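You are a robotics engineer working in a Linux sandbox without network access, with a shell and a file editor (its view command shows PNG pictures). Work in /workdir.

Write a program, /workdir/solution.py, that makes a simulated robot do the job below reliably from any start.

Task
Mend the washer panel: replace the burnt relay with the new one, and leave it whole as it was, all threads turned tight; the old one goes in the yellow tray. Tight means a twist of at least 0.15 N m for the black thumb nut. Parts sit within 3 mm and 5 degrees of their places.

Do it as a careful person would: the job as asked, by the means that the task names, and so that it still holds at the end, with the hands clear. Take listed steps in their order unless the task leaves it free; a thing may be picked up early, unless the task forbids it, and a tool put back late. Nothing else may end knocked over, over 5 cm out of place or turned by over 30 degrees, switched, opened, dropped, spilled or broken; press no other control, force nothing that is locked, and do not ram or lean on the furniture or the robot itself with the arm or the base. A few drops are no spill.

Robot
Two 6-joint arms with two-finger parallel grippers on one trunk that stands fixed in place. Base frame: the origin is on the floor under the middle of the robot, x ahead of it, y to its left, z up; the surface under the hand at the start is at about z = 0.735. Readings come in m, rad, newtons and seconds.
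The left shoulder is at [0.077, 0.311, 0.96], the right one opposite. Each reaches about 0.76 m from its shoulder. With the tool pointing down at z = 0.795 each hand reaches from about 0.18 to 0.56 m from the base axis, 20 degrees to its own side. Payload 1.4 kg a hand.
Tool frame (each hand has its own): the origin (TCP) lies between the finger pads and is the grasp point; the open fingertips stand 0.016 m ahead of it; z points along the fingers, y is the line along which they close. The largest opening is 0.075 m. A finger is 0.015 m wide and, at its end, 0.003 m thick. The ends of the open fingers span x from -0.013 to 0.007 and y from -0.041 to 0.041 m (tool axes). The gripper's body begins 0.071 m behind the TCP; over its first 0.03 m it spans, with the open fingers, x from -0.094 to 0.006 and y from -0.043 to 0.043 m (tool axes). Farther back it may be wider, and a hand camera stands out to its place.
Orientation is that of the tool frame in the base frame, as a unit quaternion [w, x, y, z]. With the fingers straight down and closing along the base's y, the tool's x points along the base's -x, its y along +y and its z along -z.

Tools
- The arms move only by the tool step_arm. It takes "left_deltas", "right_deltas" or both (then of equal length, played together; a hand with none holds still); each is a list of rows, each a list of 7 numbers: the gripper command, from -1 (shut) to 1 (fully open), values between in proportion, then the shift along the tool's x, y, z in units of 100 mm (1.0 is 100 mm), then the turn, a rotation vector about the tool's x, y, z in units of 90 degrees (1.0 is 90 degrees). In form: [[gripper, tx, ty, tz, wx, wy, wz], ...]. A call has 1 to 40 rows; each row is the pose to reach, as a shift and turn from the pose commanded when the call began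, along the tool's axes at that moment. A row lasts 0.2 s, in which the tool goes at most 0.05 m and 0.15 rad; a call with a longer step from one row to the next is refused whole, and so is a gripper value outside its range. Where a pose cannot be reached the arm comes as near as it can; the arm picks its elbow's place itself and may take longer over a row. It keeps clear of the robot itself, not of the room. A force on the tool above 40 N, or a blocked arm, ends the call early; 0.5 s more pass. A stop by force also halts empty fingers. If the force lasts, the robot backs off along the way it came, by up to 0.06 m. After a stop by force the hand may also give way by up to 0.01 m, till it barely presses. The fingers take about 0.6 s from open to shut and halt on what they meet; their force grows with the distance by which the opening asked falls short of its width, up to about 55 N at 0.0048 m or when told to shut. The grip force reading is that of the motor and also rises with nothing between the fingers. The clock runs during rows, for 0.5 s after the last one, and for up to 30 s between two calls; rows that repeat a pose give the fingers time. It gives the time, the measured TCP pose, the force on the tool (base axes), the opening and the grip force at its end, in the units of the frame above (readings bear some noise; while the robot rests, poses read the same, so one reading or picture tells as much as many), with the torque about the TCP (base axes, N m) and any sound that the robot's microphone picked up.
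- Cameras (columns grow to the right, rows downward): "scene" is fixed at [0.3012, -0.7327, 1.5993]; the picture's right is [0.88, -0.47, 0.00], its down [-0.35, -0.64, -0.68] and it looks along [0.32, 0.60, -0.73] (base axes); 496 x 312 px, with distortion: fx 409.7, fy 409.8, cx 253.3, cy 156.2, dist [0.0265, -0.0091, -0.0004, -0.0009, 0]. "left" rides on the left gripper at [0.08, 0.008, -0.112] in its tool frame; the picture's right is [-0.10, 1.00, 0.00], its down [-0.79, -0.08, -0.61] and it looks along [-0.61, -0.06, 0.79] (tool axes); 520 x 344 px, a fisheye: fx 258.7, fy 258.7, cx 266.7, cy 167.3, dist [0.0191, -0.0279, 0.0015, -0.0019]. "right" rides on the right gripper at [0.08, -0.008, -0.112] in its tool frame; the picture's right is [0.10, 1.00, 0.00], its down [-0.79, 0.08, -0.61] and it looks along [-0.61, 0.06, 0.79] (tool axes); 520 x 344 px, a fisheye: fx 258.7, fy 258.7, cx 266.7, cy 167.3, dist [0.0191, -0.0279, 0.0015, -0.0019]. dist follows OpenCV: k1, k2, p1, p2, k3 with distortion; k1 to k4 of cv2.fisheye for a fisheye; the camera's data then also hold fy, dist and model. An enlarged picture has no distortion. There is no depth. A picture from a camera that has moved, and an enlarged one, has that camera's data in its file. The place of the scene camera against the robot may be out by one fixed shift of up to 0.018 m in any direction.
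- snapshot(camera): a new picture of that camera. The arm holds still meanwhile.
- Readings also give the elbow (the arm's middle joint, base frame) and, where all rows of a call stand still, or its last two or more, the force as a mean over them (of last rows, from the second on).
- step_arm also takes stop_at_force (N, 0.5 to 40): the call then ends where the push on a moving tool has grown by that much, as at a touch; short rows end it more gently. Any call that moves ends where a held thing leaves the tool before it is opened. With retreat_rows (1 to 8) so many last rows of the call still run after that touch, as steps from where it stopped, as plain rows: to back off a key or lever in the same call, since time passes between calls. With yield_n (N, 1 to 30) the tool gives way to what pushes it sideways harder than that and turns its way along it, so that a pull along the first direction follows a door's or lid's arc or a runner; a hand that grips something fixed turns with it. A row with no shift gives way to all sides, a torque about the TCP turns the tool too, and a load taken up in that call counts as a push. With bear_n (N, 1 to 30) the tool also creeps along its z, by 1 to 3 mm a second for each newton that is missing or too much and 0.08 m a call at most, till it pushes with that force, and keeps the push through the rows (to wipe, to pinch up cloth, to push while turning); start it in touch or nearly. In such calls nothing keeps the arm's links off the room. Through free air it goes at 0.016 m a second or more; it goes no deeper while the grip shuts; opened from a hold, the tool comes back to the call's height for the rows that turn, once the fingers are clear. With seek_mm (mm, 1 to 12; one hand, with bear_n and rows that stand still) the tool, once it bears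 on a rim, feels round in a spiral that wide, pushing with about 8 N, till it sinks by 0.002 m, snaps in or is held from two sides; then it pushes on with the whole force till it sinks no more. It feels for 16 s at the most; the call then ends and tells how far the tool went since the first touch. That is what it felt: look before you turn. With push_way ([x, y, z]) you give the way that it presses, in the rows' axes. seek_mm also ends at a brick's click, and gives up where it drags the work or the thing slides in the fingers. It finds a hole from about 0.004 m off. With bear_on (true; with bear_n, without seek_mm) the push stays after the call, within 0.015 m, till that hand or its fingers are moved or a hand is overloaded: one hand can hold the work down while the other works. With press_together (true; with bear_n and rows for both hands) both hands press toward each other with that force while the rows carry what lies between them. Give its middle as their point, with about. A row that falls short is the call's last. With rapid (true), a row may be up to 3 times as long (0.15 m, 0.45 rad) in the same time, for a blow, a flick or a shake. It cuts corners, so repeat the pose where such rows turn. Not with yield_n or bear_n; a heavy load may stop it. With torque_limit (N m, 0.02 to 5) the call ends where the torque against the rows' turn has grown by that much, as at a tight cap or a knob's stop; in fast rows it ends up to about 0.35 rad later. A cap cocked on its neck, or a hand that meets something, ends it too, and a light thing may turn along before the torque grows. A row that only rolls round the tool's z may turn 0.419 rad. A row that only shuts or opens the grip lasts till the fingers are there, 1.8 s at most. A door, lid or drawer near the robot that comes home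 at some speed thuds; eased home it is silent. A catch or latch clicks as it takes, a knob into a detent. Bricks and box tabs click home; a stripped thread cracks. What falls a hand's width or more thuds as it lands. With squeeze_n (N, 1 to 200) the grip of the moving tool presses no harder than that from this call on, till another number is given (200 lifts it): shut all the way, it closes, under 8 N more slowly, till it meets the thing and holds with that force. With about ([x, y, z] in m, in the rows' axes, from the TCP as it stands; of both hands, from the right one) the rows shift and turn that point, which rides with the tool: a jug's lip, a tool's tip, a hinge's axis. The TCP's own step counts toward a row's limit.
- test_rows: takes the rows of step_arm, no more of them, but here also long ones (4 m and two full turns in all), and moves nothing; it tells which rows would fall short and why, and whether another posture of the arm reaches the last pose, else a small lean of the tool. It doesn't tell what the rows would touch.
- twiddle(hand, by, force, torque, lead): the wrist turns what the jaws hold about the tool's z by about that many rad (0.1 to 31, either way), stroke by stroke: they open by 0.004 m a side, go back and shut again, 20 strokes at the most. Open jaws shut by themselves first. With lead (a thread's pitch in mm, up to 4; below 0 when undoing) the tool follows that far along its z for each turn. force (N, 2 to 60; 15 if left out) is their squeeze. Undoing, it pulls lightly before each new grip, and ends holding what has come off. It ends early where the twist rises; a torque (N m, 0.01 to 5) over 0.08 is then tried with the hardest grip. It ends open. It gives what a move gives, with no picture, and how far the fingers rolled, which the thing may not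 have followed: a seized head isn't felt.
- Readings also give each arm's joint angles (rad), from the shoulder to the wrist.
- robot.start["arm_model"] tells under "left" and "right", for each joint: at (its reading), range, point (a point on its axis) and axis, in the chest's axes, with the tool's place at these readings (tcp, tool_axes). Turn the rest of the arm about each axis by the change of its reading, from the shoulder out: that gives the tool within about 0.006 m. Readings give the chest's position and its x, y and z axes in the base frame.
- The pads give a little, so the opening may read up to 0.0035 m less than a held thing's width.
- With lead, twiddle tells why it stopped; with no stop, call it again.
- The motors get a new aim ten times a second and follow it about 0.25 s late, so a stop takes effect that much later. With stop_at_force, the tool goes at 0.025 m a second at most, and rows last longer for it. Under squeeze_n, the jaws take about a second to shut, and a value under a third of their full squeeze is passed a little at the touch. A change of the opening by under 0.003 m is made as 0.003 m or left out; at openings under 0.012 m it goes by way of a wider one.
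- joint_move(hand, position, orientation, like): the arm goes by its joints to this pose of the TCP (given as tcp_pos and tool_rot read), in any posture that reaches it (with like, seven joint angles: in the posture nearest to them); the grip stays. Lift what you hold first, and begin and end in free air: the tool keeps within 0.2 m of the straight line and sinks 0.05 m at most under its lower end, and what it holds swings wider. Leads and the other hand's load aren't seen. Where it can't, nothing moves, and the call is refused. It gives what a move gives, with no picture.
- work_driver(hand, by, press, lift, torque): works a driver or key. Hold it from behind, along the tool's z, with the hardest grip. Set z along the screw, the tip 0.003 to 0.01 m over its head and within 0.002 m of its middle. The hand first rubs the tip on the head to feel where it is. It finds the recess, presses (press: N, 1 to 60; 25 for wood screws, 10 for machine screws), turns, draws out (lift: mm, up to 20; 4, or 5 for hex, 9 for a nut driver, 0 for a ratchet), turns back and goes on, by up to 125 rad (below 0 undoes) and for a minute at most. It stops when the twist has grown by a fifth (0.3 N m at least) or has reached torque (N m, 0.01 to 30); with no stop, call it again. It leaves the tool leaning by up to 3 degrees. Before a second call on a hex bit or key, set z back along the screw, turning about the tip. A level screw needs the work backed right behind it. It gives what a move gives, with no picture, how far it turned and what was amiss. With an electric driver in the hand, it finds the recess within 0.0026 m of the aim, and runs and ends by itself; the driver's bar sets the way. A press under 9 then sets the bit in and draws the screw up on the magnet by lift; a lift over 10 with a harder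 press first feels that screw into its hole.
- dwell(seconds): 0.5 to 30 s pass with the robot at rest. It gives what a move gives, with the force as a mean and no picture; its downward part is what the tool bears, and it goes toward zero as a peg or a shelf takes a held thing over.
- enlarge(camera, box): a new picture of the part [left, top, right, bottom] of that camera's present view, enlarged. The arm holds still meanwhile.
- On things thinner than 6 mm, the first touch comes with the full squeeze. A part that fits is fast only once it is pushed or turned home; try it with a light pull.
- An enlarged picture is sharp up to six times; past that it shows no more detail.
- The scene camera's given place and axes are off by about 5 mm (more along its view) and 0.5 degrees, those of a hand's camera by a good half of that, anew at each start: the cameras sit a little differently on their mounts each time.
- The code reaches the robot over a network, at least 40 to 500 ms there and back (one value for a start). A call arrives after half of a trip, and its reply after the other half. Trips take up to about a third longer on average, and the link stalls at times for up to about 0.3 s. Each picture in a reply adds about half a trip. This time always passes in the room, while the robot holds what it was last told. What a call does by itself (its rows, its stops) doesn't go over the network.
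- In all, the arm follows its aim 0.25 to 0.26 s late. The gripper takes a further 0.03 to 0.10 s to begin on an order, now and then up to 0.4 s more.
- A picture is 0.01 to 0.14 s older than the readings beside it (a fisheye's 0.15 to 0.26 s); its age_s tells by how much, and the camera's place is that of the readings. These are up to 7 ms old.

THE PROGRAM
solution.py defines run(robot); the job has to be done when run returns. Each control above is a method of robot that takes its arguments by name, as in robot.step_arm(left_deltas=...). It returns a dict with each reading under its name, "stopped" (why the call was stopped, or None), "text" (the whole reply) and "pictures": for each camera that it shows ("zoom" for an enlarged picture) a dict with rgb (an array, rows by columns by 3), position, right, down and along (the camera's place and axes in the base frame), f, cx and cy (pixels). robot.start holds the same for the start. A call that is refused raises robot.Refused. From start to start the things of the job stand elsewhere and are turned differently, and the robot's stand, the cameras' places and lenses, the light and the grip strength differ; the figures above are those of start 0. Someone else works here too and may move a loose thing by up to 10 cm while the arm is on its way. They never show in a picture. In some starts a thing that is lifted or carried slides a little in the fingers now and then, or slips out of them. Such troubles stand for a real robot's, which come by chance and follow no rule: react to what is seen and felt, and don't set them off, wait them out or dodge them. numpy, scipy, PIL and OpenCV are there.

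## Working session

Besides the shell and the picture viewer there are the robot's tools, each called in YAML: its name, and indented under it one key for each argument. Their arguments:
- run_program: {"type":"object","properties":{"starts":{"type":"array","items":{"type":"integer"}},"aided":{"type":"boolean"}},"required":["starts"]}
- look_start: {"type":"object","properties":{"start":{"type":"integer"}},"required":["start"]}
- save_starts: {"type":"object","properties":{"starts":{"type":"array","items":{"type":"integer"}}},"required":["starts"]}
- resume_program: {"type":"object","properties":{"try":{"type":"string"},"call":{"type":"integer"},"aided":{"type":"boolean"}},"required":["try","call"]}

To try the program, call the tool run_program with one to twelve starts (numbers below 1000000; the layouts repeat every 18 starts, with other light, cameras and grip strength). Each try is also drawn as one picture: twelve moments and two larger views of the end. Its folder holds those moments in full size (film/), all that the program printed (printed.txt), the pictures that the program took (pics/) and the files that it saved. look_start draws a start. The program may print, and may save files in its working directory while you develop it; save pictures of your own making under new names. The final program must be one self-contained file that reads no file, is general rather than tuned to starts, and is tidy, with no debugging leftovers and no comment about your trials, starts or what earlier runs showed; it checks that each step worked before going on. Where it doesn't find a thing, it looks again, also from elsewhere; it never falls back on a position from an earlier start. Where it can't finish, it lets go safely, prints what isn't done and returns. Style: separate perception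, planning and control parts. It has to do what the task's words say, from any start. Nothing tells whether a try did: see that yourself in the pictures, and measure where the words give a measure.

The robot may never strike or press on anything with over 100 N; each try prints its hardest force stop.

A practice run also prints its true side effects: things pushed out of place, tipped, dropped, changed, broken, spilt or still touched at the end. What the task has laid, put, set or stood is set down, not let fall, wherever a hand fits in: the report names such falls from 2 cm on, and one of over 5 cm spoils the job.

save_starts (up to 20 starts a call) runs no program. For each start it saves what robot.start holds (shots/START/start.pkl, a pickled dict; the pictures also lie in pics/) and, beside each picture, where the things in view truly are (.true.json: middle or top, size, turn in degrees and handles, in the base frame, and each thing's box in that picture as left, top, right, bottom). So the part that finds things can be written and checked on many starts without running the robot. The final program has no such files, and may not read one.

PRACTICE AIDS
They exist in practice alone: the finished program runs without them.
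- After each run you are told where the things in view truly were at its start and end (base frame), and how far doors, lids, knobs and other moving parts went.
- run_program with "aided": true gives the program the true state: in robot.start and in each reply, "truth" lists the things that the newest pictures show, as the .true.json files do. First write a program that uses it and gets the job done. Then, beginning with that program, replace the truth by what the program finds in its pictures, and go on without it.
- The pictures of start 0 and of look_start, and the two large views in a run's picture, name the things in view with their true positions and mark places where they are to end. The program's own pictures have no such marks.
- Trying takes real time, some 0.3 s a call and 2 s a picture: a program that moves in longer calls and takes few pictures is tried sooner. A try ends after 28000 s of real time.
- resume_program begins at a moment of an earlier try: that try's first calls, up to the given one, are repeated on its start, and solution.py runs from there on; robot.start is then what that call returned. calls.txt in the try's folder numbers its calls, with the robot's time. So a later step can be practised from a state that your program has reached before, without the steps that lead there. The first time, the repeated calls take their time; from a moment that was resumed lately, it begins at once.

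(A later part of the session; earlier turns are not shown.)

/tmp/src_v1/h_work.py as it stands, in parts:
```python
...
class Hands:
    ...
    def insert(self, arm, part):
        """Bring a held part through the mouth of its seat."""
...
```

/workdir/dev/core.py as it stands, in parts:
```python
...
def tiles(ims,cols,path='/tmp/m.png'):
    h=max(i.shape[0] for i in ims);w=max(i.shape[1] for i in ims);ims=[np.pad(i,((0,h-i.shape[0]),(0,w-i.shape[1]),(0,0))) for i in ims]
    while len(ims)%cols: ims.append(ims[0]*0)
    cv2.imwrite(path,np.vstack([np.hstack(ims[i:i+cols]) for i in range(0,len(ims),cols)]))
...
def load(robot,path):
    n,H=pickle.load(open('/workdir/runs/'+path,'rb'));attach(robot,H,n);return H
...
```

```bash
cd /workdir; cat dev/core.py dev/job.py dev/drops.py; cat /tmp/p2.py; ls runs | tail -40; df -h /workdir | tail -1
```

```text
import glob,pickle,time,sys,os
for _f in sorted(glob.glob('/workdir/src/[a-z]_*.py')):
    exec(compile(open(_f).read(),_f,'exec'))
np.set_printoptions(precision=4,suppress=True,linewidth=170)
class Spy:
    """counts calls and logs replies"""
    def __init__(s,robot,n=0): s._r=robot;s.start=robot.start;s.Refused=robot.Refused;s.n=n;s.log=[];s.arms={}
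    def __getattr__(s,k):
        f=getattr(s._r,k)
        def g(**kw):
            r=f(**kw);s.n+=1
            ex={a:b for a,b in r.items() if not (a.startswith(('left_','right_','chest')) or a in('text','pictures','time_s','stopped','truth') or a=='stops so far' or a.startswith('stopped in') or 'joints allow' in a or 'times; it has' in a)}
            if ex or r['stopped']: print(f'   [{s.n}] {k}:',r['stopped'],ex)
            e=dict(n=s.n,kind=k,kw=kw,r={a:b for a,b in r.items() if a!='text'})
            if k=='enlarge' and kw['camera'] in s.arms:
                a=s.arms[kw['camera']];e.update(q=a.q,qc=a.command,opening=a.opening,mount=a.mount,tool=a.tool if a.calibration else None)
            s.log.append(e)
            return r
        return g
def checkpoint(spy,name,state):
    rs=[(a,a.robot,a.reply) for a in spy.arms.values()]
    for a,_,_ in rs: a.robot=None;a.reply=None
    pickle.dump((spy.n,spy.arms,state),open(f'ck_{name}.pkl','wb'))
    for a,r,p in rs: a.robot=r;a.reply=p
    print(f'== checkpoint {name} at call {spy.n}')
def restore(robot,path):
    n,arms,state=pickle.load(open(path,'rb'))
    spy=Spy(robot,n);spy.arms=arms
    for a in arms.values(): a.robot=spy
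    return spy,arms,state
def save(spy): pickle.dump(spy.log,open('log.pkl','wb'))
def truth(robot,name): return [t for t in robot.start['truth'] if t['name']==name]
def tool_at(place,yaw,lean,point=(0,0,0.016)):
    R=rotation(UP*yaw)@rotation([0,-lean,0])@np.diag([-1.,1,-1])
    return pose(R,np.array(place)-R@point)
def draw(pic,infos,scale=2):
    im=cv2.resize(pic.rgb[...,::-1].astype(np.uint8),None,fx=scale,fy=scale,interpolation=cv2.INTER_CUBIC)
    for o in infos:
        if o['pic'] is not pic: continue
        for uv,d,q in zip(pic.pixels(o['X']),o['d'],o['q']):
            c=(0,255,0) if q>0 and abs(d)<1.3 else (0,0,255) if q>0 else (255,0,255)
            cv2.circle(im,tuple(int(round(((a+.5)*scale-.5)*16)) for a in uv),int(8*scale+4),c,-1,cv2.LINE_AA,4)
    return im
def render(pic,solids,up):
    u,v=np.meshgrid(np.arange(pic.size[0]),np.arange(pic.size[1]))
    _,w,n=cast(solids,pic.rays(np.c_[u.ravel(),v.ravel()]))
    return shade(solids,w,n,up).reshape(*u.shape,3)[...,::-1].astype(np.uint8)
def ortho(pic,board,z,xr,yr,ppm=4,grid=10):
    ys=np.arange(yr[1],yr[0],-1/ppm);xs=np.arange(xr[1],xr[0],-1/ppm)
    Y,X=np.meshgrid(ys,xs)
    uv=pic.pixels(carry(board,np.stack([X,Y,np.full_like(X,z)],-1)/1000)).astype(np.float32)
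    im=cv2.remap(np.ascontiguousarray(pic.rgb[...,::-1]).astype(np.uint8),uv[...,0],uv[...,1],cv2.INTER_CUBIC)
    if grid:
        ov=im.copy()
        gy=range(int(np.ceil(yr[0]/grid))*grid,int(yr[1])+1,grid);gx=range(int(np.ceil(xr[0]/grid))*grid,int(xr[1])+1,grid)
        for y in gy: c=int(round((yr[1]-y)*ppm));cv2.line(ov,(c,0),(c,im.shape[0]),(255,0,255),1)
        for x in gx: c=int(round((xr[1]-x)*ppm));cv2.line(ov,(0,c),(im.shape[1],c),(255,0,255),1)
        im=cv2.addWeighted(im,0.7,ov,0.3,0)
        for y in gy: cv2.putText(im,str(y),(int(round((yr[1]-y)*ppm))+1,10),0,0.35,(0,255,255),1)
        for x in gx: cv2.putText(im,str(x),(0,int(round((xr[1]-x)*ppm))-1),0,0.35,(0,255,255),1)
    return im
def tiles(ims,cols,path='/tmp/m.png'):
    h=max(i.shape[0] for i in ims);w=max(i.shape[1] for i in ims);ims=[np.pad(i,((0,h-i.shape[0]),(0,w-i.shape[1]),(0,0))) for i in ims]
    while len(ims)%cols: ims.append(ims[0]*0)
    cv2.imwrite(path,np.vstack([np.hstack(ims[i:i+cols]) for i in range(0,len(ims),cols)]))
def radial(arm,p):
    d=np.array(p)-carry(arm.calibration.base,arm.chain.points[0]);return np.arctan2(d[1],d[0])
def mm(v): return (np.asarray(v)*1000).round(1)
def tr(reply,name,base):
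    return [(mm(carry(base,t['centre'])).tolist(),t['yaw'],t.get('tilt')) for t in reply['truth'] if t['name']==name]
def about(T,c,angle,rise=0):
    return upright(np.array(c)+UP*rise,angle)@pose(None,-np.array(c))@T
def put_down(a,T,push=3):
    a.glide(shifted(T,[0,0,0.004]));q0=a.joints_for(T)
    a.play([a.lead([q0])[0]+a.bearing(q0,-UP*push*s,TIP) for s in(0.3,0.6,1,1)]+[q0])
def survey(sc,a,poses,aim,half=50):
    for T in poses:
        a.swing(a.joints_for(T));sc.look(a,halves=(150,));a.picture(carry(a.mount@inverse(a.tool),aim),half)
# ---------------- instrumentation
import functools
VERB=[1]
def _wrap(cls,name,post):
    f=getattr(cls,name);static=isinstance(cls.__dict__[name],staticmethod)
    def g(*a,**k):
        st=post(None,a,k,True)
        r=f(*a,**k);post((r,st),a,k,False);return r
    setattr(cls,name,staticmethod(g) if static else g)
SPY=[None]
def _adopt(r,a,k,pre):
    sc,v,m=a
    if pre: return v.arm.tool
    print(f'  [{SPY[0].n if SPY[0] else 0}] look {v.arm.side[0]} n={m.count} s={m.share:.2f}',mm(gap(v.arm.tool,r[1])) if r[0] else 'LOST',mm(m.slides) if r[0] and np.abs(m.slides*np.tile([1,1,.12],len(m.slides)//3)).max()>.0011 else '')
_wrap(Scene,'adopt',_adopt)
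def _refit(r,a,k,pre):
    sc,p,v=a[:3]
    if pre: return p.where()
    m=LASTM[0]
    print(f'     refit {p.name} n={m.count} s={m.share:.2f}',mm(gap(p.where(),r[1])),'at',mm(p.where()[:3,3]))
LASTM=[None]
def _measure(r,a,k,pre):
    if not pre:
        LASTM[0]=r[0]
_wrap(Scene,'measure',_measure);_wrap(Scene,'refit',_refit)
TN={'fascia':'white fascia','knob':'programme knob','left nut':'black thumb nut','right nut':'black thumb nut','hood':'amber splash hood','burnt relay':'burnt relay','new relay':'new relay','tray':'yellow tray','housing':'control panel housing'}
def true_pose(name,near=None):
    for e in SPY[0].log[::-1]:
        T=e['r'].get('truth')
        if T:
            b=[t for t in T if t['name']=='panel kit board'];c=[t for t in T if t['name']==TN[name]]
            if b and c:
                B=inverse(upright([*b[0]['centre'][:2],0.735],(b[0]['yaw']+90)*DEG))
                L=[(mm(carry(B,t['centre'])-UP*t['size'][2]/2).round().tolist(),wrap(t['yaw']+90,360),t.get('tilt')) for t in c]
                return min(L,key=lambda l:np.linalg.norm(np.array(l[0])-mm(near))) if near is not None else L
            return None
def _spot(r,a,k,pre):
    if not pre:
        p=a[1];print(f'     spot {p.name}',r[0],(mm(p.pose[:3,3]),round(yaw_of(p.pose)/DEG),*(() if p.standing else ('LYING',))) if r[0] else '','true',true_pose(p.name,a[3]) if SPY[0] else '')
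_wrap(Scene,'spot',_spot)
def _mount(r,a,k,pre):
    if pre: return a[0].mount
    print('  mount',a[0].side,r[0],mm(gap(inverse(r[1])@a[0].mount,np.eye(4))))
_wrap(Scene,'mount_camera',_mount)
def _trim(r,a,k,pre):
    if pre: return SPY[0].n,carry(a[1],a[2])-carry(a[0].tool,a[2])
    if SPY[0].n>r[1][0]: print('     trim',r[0],SPY[0].n-r[1][0],mm(r[1][1]),'->',mm(carry(a[1],a[2])-carry(a[0].tool,a[2])),mm(gap(a[1],a[0].tool)[3:]).round())
_wrap(Arm,'trim',_trim)
TRACE=[0];HH=[None]
def _play(r,a,k,pre):
    if not pre and TRACE[0]:
        arm=a[0];print(f'      [{SPY[0].n}] {arm.side[0]} F',arm.force,'lag',mm(arm.command-arm.q).round(),'o',arm.opening,*[(mm(p.where()[:3,3]).tolist(),true_pose(p.name,p.where()[:3,3])) for p in HH[0].scene.parts if p.hand is arm])
_wrap(Arm,'play',_play)
def traced(cls,name):
    def post(r,a,k,pre): TRACE[0]+=1 if pre else -1
    _wrap(cls,name,post)
def overlay(pic,solids,others,up,scale=1):
    X,n,j,_=outline(pic,solids,others,up,5)
    if not len(X): return draw(pic,[],scale)
    d,q=find_edges(pic,pic.pixels(X),n,j,4)
    return draw(pic,[dict(pic=pic,X=X,d=d,q=q)],scale)
def dump(H,name):
    spy=SPY[0]
    for a in(H.left,H.right): a.robot=None
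    pickle.dump((spy.n,H),open(f'ck_{name}.pkl','wb'))
    for a in(H.left,H.right): a.robot=spy
    print(f'== checkpoint {name} call {spy.n} t={max([e["r"].get("time_s",0) for e in spy.log]+[0])}',flush=True)
def attach(robot,H,n):
    spy=SPY[0]=Spy(robot,n);HH[0]=H
    for a in(H.left,H.right): a.robot=spy;spy.arms[a.side]=a
    return spy
def load(robot,path):
    n,H=pickle.load(open('/workdir/runs/'+path,'rb'));attach(robot,H,n);return H
def _look(r,a,k,pre):
    if not pre and SPY[0]:
        sc,arm=a[0],a[1]
        SPY[0].log[-1]['scene']=dict(n=len(r[0].pictures),aim=a[2],tools={x.side:(x.tool,x.opening,x.mount) for x in sc.arms},parts={p.name:(p.pose,p.hand.side if p.hand else None,p.fitted) for p in sc.parts},rest=sc.new_relay.rest)
_wrap(Scene,'look',_look)
class Still:
    def __init__(s,side,tool,opening,mount): s.side,s.tool,s.opening,s.mount=side,tool,opening,mount
def views(run):
    """(call, scene, view, log entry) for each look of a run"""
    L=pickle.load(open(f'/workdir/runs/{run}/log.pkl','rb'));out={}
    for i,e in enumerate(L):
        if 'scene' in e:
            d=e['scene'];arms={k:Still(k,*v) for k,v in d['tools'].items()};sc=Scene(list(arms.values()))
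            for p in sc.parts: p.pose,h,p.fitted=d['parts'][p.name];p.hand=arms.get(h)
            sc.new_relay.lay(d.get('rest',STANDING))
            e['after']=[Picture(x['r']['pictures']['zoom']) for x in itertools.takewhile(lambda x:x['kind']=='enlarge',L[i+1:])]
            out[e['n']]=sc,View(arms[e['kw']['camera']],[Picture(x['r']['pictures']['zoom']) for x in L[i+1-d['n']:i+1]]),e
    return out
def respot(run,n,name,radius=0.03,show=None):
    """replay spot() on a logged look, with the logged close-ups"""
    V=views(run) if isinstance(run,str) else run
    sc,v,e=V[n];part=[p for p in sc.parts if p.name==name][0];centre=e['scene']['aim']
    floor,gains=sc.floor(centre,part),white_balance(v.pictures[0],sc.backdrop(v),v.up)
    yaws=(0 if part.pose is None else yaw_of(part.pose))+np.arange(-90,90,5)*DEG*(part.period>0)
    out=[]
    for T in sc.candidates(part,v,centre,radius+part.size[1],np.unique(yaws),3,floor,[part]):
        aim=carry(v.board@T,UP*part.size[2]/2)
        pics=[p for p in e['after'] if np.linalg.norm(p.pixels(aim)-260)<120]
        close=View(v.arm,pics[:1] or v.pictures[:1]);m=sc.stand(part,close,T)
        print(n,name,'cand',mm(T[:3,3]),round(yaw_of(T)/DEG),'closeup' if pics else 'wide','->',mm(m.pose[:3,3]),round(yaw_of(m.pose)/DEG),m.count,round(m.share,2),sc.colour_fits(part,close,m.pose,gains),gains.round(2))
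        out.append(overlay(close.pictures[0],placed(part.solids,close.board@m.pose),sc.backdrop(close,[part]),v.up))
    return [v.pictures[0].rgb[...,::-1].astype(np.uint8)]+out

def tilt_of(T): return np.arccos(np.clip(T[2,2],-1,1))
from core import *
import core,traceback
def _off(r,a,k,pre):
    if not pre: print('     offset',a[1].name,None if r[0] is None else mm(r[0]),f's={LASTM[0].share:.2f}',true_pose(a[1].name,a[1].pose[:3,3]))
core._wrap(Scene,'offset',_off)
def _say(name):
    def post(r,a,k,pre):
        if not pre:
            p=[x for x in a if isinstance(x,Part)];arm=[x for x in a if isinstance(x,Arm)]
            print(f' [{SPY[0].n}] {name}',p[0].name if p else '',r[0] if isinstance(r[0],(bool,np.bool_)) else '',*(['o',arm[0].opening] if arm else []),*(['F',arm[0].force] if name=='press' else []),*([mm(p[0].where()[:3,3]),true_pose(p[0].name,p[0].where()[:3,3])] if p and p[0].pose is not None else []),flush=True)
    core._wrap(Hands,name,post)
for n in('close','pull','lift_out','let_go','lower','push_home','tighten','press','spin'): _say(n)
def succeeds(self,action,*arguments):
    try: action(*arguments)
    except (Trouble,self.robot.Refused) as t:
        print(f'!!! [{SPY[0].n}] Trouble: {t} in',[f.name for f in traceback.extract_tb(t.__traceback__) if f.name!='g'][1:],flush=True)
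        TROUBLES.append(t);dump(self.hands,f't{len(TROUBLES)}');save(SPY[0])
        if len(TROUBLES)>=LIMIT[0]: raise SystemExit
        return False
    return True
TROUBLES=[];LIMIT=[7]
Job.succeeds=succeeds
def drive(robot,ck=None,first=0,last=99,pre=None):
    job=Job.__new__(Job);real=sys.stdout;sys.stdout=open('dev.txt','w');end='CRASH';i=-1
    if ck: H=load(robot,ck)
    else:
        spy=Spy(robot);H=Hands(spy);attach(robot,H,0)
    job.robot=robot;job.hands=H;job.scene,job.left,job.right=H.scene,H.left,H.right
    try:
        if pre: pre(job)
        for i,(name,*step) in list(enumerate(job.steps()))[first:last+1]:
            print('######',i,name,flush=True)
            if not job.attempt(*step): end='FAILED';break
            dump(H,str(i+1))
        else: end='DONE'
    except SystemExit: end='GAVE UP'
    finally:
        save(SPY[0]);print(end);sys.stdout.close();sys.stdout=real;print(end,'step',i,[str(t) for t in TROUBLES])
from job import *
import job as J
STATE=dict(p=0.0,done=set(),rng=None,only=None)
_travel=Hands.travel;_follow=Arm.follow
def travel(self,arm,target,alone=True):
    part=self.held_by(arm)
    if alone: self.rest(arm.partner)
    key=part and (part.name,sys._getframe(1).f_code.co_name)
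    if part and key not in STATE['done'] and np.linalg.norm(gap(target,arm.tool)[:2])>0.05:
        STATE['done'].add(key)
        if STATE['rng'].random()<STATE['p'] and (STATE['only'] is None or part.name in STATE['only']): arm.drop=(key,STATE['rng'].uniform(0.15,0.7))
    return _travel(self,arm,target,alone)
def follow(self,path,free=True):
    d=self.__dict__.pop('drop',None)
    if d is None: return _follow(self,path,free)
    c=self.lead(path);k=int(d[1]*len(c));w=[0.0]*(len(c)+3);w[k:k+3]=[min(FULL_OPENING,self.opening+0.01)]*3
    print('>>>> DROP',d,'at',mm(carry(self.calibration.forward(path[min(k+2,len(c)-1)])[0],TIP)),flush=True)
    return self.play([*c,c[-1],c[-1],c[-1]]+[c[-1]]*3,w+[0.0]*3)
Hands.travel=travel;Arm.follow=follow
def drops(robot,p,only=None,ck=None,first=0,last=99):
    STATE.update(p=p,only=only,rng=np.random.default_rng(int(robot.start['pictures']['scene']['rgb'].sum())))
    LIMIT[0]=9
    drive(robot,ck,first,last)
import sys;sys.path.insert(0,'/workdir/dev')
from core import *
import json
class R:
    def __init__(s,st): s.start=st;s.Refused=Exception
class Stop(Exception): pass
for k in (11,17):
    st=pickle.load(open(f'shots/{k}/start.pkl','rb'))
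    things=json.load(open(glob.glob(f'shots/{k}/pics/*scene.true.json')[0]))
    things=things if isinstance(things,list) else things['things']
    b=([t for t in things if t['name']=='panel kit board']+[dict(centre=[.48,-.015],yaw=-90)])[0];r=[t for t in things if t['name']=='new relay'][0]
    B=upright([*b['centre'][:2],0.735],(b['yaw']+90)*DEG)
    job=Job(R(st));sc=job.scene;H=job.hands;p=sc.new_relay
    for a in (job.left,job.right): a.calibration.base=inverse(B)
    place=carry(inverse(B),r['centre'])*[1,1,0];place[2]=sc.floor(place,p)
    def take(arms,part,goals,yaws=None,holds=None,leans=LEANS):
        for a in arms:
            g=plan_grip(a,part,goals(),yaws(a),BOARD+sc.solids([part]),leans)
            if g:
                H.g=g;out.append(f'take {a.side[0]} lean {np.arcsin(g.tool[0,2]*-g.tool[0,0]/abs(g.tool[0,0]))/DEG:.0f} q{(a.solve(part.pose@g.tool)/DEG).round()}');return a
    def set_down(a,part,goals):
        ob=BOARD+sc.solids([part])
        for G in goals:
            t=G@H.g.tool
            if a.reaches(t) and a.reaches(shifted(t,HEAD_ROOM)) and hand_clear(t,ob):
                out.append(f'down {mm(G[:3,3])} yaw {yaw_of(G)/DEG:.0f} tilt {tilt_of(G)/DEG:.0f} q{(a.solve(t)/DEG).round()} cam z {mm(carry(t,JUTTING_BALLS[:,:3])[:,2]-JUTTING_BALLS[:,3])}')
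                part.pose=upright(G[:3,3]*[1,1,0],yaw_of(G))
                if tilt_of(G)>1: part.lay(STANDING)
                return
        out.append('NO DOWN');raise Trouble
    H.take=take;H.set_down=set_down;H.find=lambda *a:None
    print(k,mm(place),(job.left.chain.limits/DEG).round().tolist())
    for yaw in (163,108,-72,-17,45,-120):
        p.lay(RELAY_RESTS[1]);p.pose=upright(place,yaw*DEG);out=[];t0=time.time()
        try: job.stand_up(p)
        except Trouble as t: out.append('TROUBLE')
        print('  yaw',yaw,f'{time.time()-t0:.1f}s');[print('       ',o) for o in out]
038_start111
038_start112
038_start113
038_start114
038_start115
038_start118
038_start119
038_start121
038_start122
039_start11
039_start17
039_start47
039_start53
040_start126
040_start127
040_start128
040_start129
040_start131
040_start134
040_start135
040_start137
040_start138
040_start141
040_start142
040_start143
041_start134
041_start138
042_start200
042_start201
042_start202
042_start204
042_start205
042_start206
042_start207
042_start208
042_start210
042_start211
042_start212
042_start214
043_start212
/dev/vda        252G  9.0G   73G  12% /
```

```bash
cd /workdir; grep -h "let_go burnt" runs/03[5-8]*/dev.txt runs/042*/dev.txt | head -60; grep -h "let_go fascia" runs/038*/dev.txt | head -30
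```

```text
 [224] let_go burnt relay  o 0.036 [-126.2    8.8    0. ] None
 [242] let_go burnt relay  o 0.0357 [  39.4 -213.8   12.1] None
 [217] let_go burnt relay  o 0.0359 [-127.    10.4    0. ] None
 [238] let_go burnt relay  o 0.0309 [   1.3 -254.9   10.9] None
 [214] let_go burnt relay  o 0.0361 [-126.    11.2    0. ] None
 [231] let_go burnt relay  o 0.0361 [ -15.9 -211.    11.6] None
 [218] let_go burnt relay  o 0.0358 [-125.3   11.1    0. ] None
 [235] let_go burnt relay  o 0.0358 [  30.6 -210.9   12. ] None
 [224] let_go burnt relay  o 0.036 [-125.9   11.3    0. ] None
 [240] let_go burnt relay  o 0.0308 [   1.1 -252.6   11.8] None
 [236] let_go burnt relay  o 0.0359 [-125.8   11.1    0. ] None
 [255] let_go burnt relay  o 0.0359 [  -0.5 -256.9   12.2] None
 [215] let_go burnt relay  o 0.0361 [-126.1   11.7    0. ] None
 [233] let_go burnt relay  o 0.0361 [  -0.9 -255.1   11.8] None
 [207] let_go burnt relay  o 0.036 [-125.    11.5    0. ] None
 [225] let_go burnt relay  o 0.036 [  -0.  -255.5   11.8] None
 [228] let_go burnt relay  o 0.036 [-125.5   10.     0. ] None
 [248] let_go burnt relay  o 0.0311 [  -6.8 -212.1   11.6] None
 [233] let_go burnt relay  o 0.0359 [-126.6   10.4    0. ] None
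 [251] let_go burnt relay  o 0.0359 [  15.6 -218.4   11.6] None
 [212] let_go burnt relay  o 0.0359 [-129.5   12.8    0. ] None
 [229] let_go burnt relay  o 0.0359 [  -1.5 -205.9   11.9] None
 [208] let_go burnt relay  o 0.036 [-125.7   11.5    0. ] None
 [225] let_go burnt relay  o 0.031 [ -26.9 -211.2   11.6] None
 [219] let_go burnt relay  o 0.036 [-127.9   11.7    0. ] ([-128.0, 13.0, -0.0], 0.0, 0)
 [240] let_go burnt relay  o 0.036 [ -15.8 -211.6   11.5] ([-13.0, -211.0, 12.0], -1.0, 0)
 [245] let_go burnt relay  o 0.036 [-126.    10.6    0. ] ([-126.0, 10.0, -0.0], 0.0, 0)
 [262] let_go burnt relay  o 0.031 [  -3.3 -253.8   12. ] ([-4.0, -254.0, 12.0], 0.0, 0)
 [224] let_go burnt relay  o 0.0359 [-127.2   10.7    0. ] ([-126.0, 13.0, -0.0], 0.0, 0)
 [242] let_go burnt relay  o 0.0359 [   0.5 -254.6   11.7] ([3.0, -254.0, 12.0], 0.0, 0)
 [246] let_go burnt relay  o 0.036 [-126.1   10.2    0. ] ([-126.0, 10.0, -0.0], 0.0, 0)
 [266] let_go burnt relay  o 0.0309 [ -25.9 -210.4   11.5] ([-26.0, -208.0, 12.0], 0.0, 0)
 [222] let_go burnt relay  o 0.036 [-128.1   13.6    0. ] ([-128.0, 13.0, -0.0], 0.0, 0)
 [243] let_go burnt relay  o 0.0309 [  -3.  -255.    12.6] ([-2.0, -254.0, 12.0], 0.0, 0)
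 [170] let_go fascia  o 0.0738 [-206.2   -2.8    0. ] None
 [348] let_go fascia  o 0.0738 [ 0.4 -0.2 21. ] None
 [164] let_go fascia  o 0.0736 [-206.6    1.9    0. ] None
 [351] let_go fascia  o 0.0736 [ 0.3  0.2 21. ] None
 [162] let_go fascia  o 0.0736 [-205.4   -1.9    0. ] None
 [377] let_go fascia  o 0.0736 [ 0.4 -0.2 21. ] None
 [165] let_go fascia  o 0.0739 [-206.5   -2.5    0. ] None
 [371] let_go fascia  o 0.0739 [ 0.4 -0.1 21. ] None
 [168] let_go fascia  o 0.0738 [-205.3    0.4    0. ] None
 [337] let_go fascia  o 0.0738 [ 0.3  0.1 21. ] None
 [185] let_go fascia  o 0.0737 [-208.7   -1.7    0. ] None
 [394] let_go fascia  o 0.0737 [ 0.1 -0.2 21. ] None
 [164] let_go fascia  o 0.0736 [-206.   -2.    0.] None
 [339] let_go fascia  o 0.0736 [ 0.  -0.2 21. ] None
 [159] let_go fascia  o 0.0738 [-205.9   -0.8    0. ] None
 [357] let_go fascia  o 0.0738 [ 0.5 -0.1 21. ] None
 [174] let_go fascia  o 0.0736 [-206.5    1.3    0. ] None
 [377] let_go fascia  o 0.0736 [ 0.2  0.2 21. ] None
 [178] let_go fascia  o 0.0737 [-207.9   -1.5    0. ] None
 [161] let_go fascia  o 0.0737 [-207.    -3.4    0. ] None
 [346] let_go fascia  o 0.0737 [-0.  -0.3 21. ] None
 [161] let_go fascia  o 0.0737 [-206.4    0.5    0. ] None
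 [320] let_go fascia  o 0.0737 [ 0.3  0.2 21. ] None
```

View /workdir/start0/pics/000_scene.png

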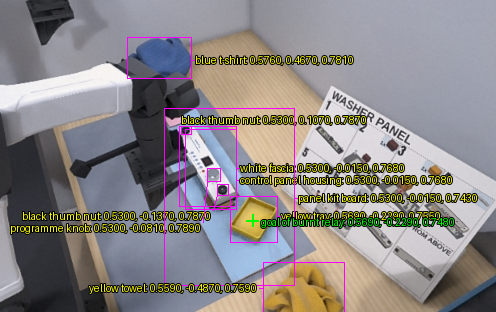

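```bash
cd /workdir; cat > /tmp/o.py <<'E'
import json,glob
for k in range(18):
    seen={}
    for f in glob.glob(f'shots/{k}/pics/*.true.json'):
        t=json.load(open(f));t=t if isinstance(t,list) else t['things']
        for x in t: seen[x['name']]=x
    print(k,[(n,[round(v,2) for v in x['centre']],[round(v,2) for v in x['size']]) for n,x in seen.items() if not any(w in n for w in('nut','fascia','knob','housing','relay','hood','board','tray'))])
E
python3 /tmp/o.py; python3 - <<'E'
import sys;sys.path.insert(0,'/workdir/dev')
from core import *
ims=[]
for k in (0,4,2,5):
    ims.append(cv2.resize(cv2.imread(glob.glob(f'shots/{k}/pics/*scene.png')[0]),None,fx=1.5,fy=1.5))
tiles(ims,2)
E
```

```text
Traceback (most recent call last):
  File "/tmp/o.py", line 7, in <module>
    print(k,[(n,[round(v,2) for v in x['centre']],[round(v,2) for v in x['size']]) for n,x in seen.items() if not any(w in n for w in('nut','fascia','knob','housing','relay','hood','board','tray'))])
                                     ~^^^^^^^^^^
KeyError: 'centre'
```

View /tmp/m.png

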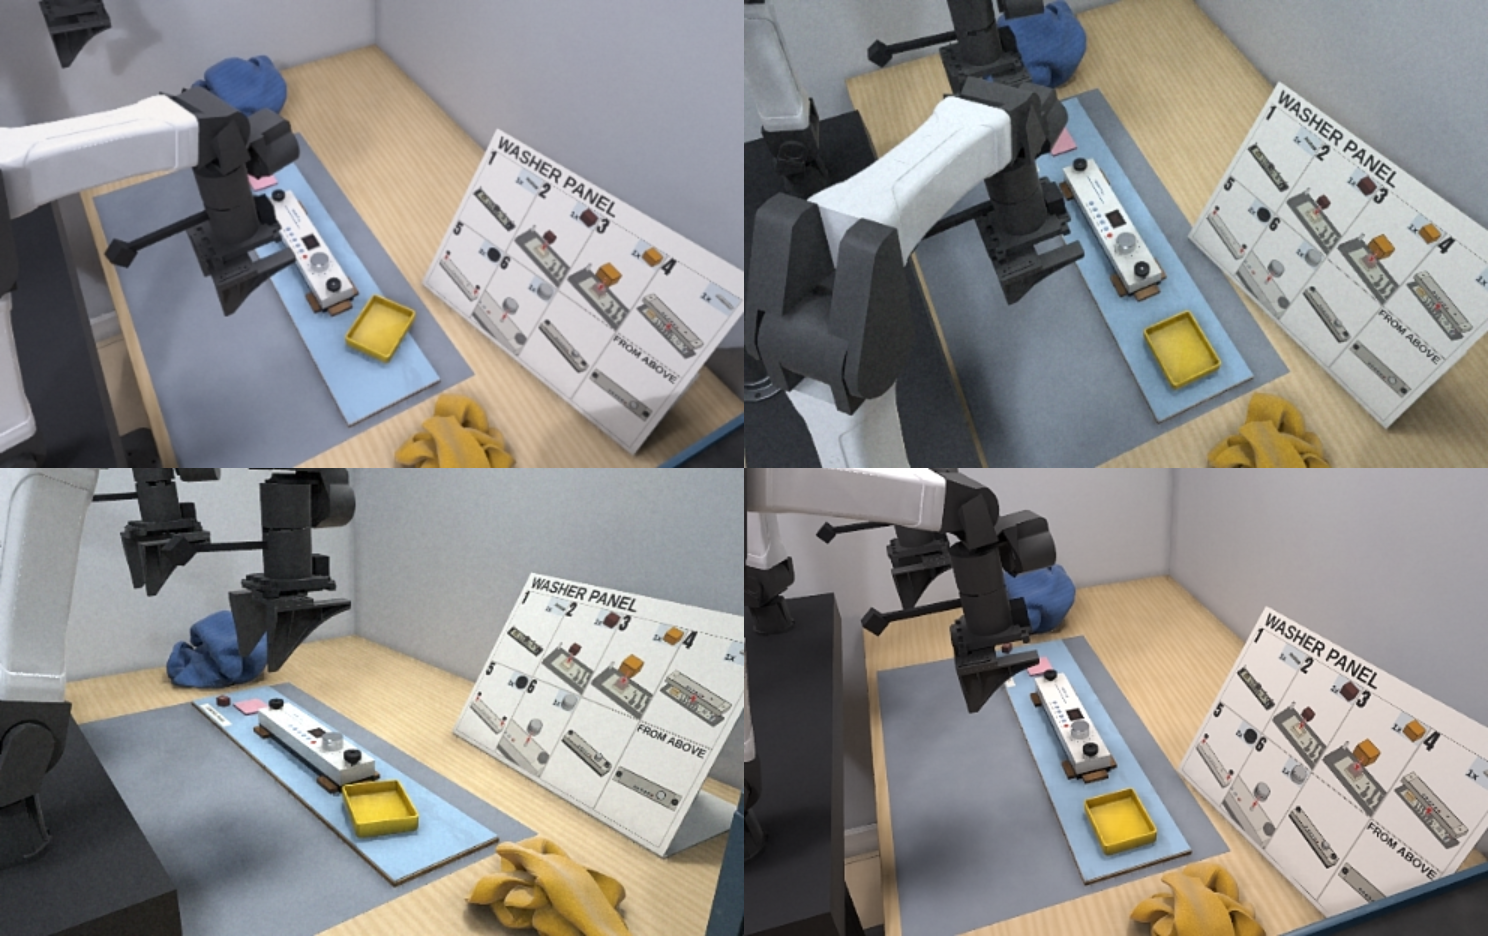

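```bash
cd /workdir; cat /tmp/dr.py; python3 /tmp/dr.py 2>&1 | tail -20
```

```text
import sys;sys.path.insert(0,'/workdir/dev')
from core import *
ims=[]
for run,n0,name in [('201',199,'hood'),('207',197,'hood'),('202',163,'left nut'),('206',99,'right nut'),('208',158,'left nut'),('210',55,'knob'),('211',52,'knob'),('211',183,'left nut'),('204',176,'fascia'),('205',535,'hood'),('202',56,'knob'),('212',158,'left nut')]:
    V=views('042_start'+run);best=None
    for n in [n for n in V if n>n0][:5]:
        sc,v,e=V[n];T=e['r'].get('truth') or []
        b=[t for t in T if t['name']=='panel kit board'];c=[t for t in T if t['name']==TN[name]]
        if not(b and c): continue
        B=inverse(upright([*b[0]['centre'][:2],0.735],(b[0]['yaw']+90)*DEG))
        P=min([carry(B,t['centre']) for t in c],key=lambda p:np.linalg.norm(p-e['scene']['aim']))
        X=carry(v.board,P)
        for pic in v.pictures+e['after']:
            uv=pic.pixels(X);h=pic.f*(0.16 if name=='fascia' else 0.032)/X[2]
            if (uv>30).all() and (uv<490).all() and (best is None or h>best[0]): best=h,pic,uv,n
    if best is None: print(run,'none');continue
    h,pic,uv,n=best;print(run,n,name,round(h))
    M=np.array([[200/h,0,200-uv[0]*200/h],[0,200/h,200-uv[1]*200/h]])
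    im=cv2.warpAffine(pic.rgb[...,::-1].astype(np.uint8),M,(400,400),flags=cv2.INTER_CUBIC)
    im=np.uint8(255*(im/255)**0.75);cv2.putText(im,f'{run} {n}',(5,20),0,.6,(0,255,255),2);ims.append(im);del V
tiles(ims,4)
201 205 hood 233
207 203 hood 228
202 173 left nut 258
206 105 right nut 323
208 186 left nut 359
210 61 knob 224
211 85 knob 227
211 210 left nut 227
204 182 fascia 304
205 565 hood 185
202 73 knob 229
212 164 left nut 288
```

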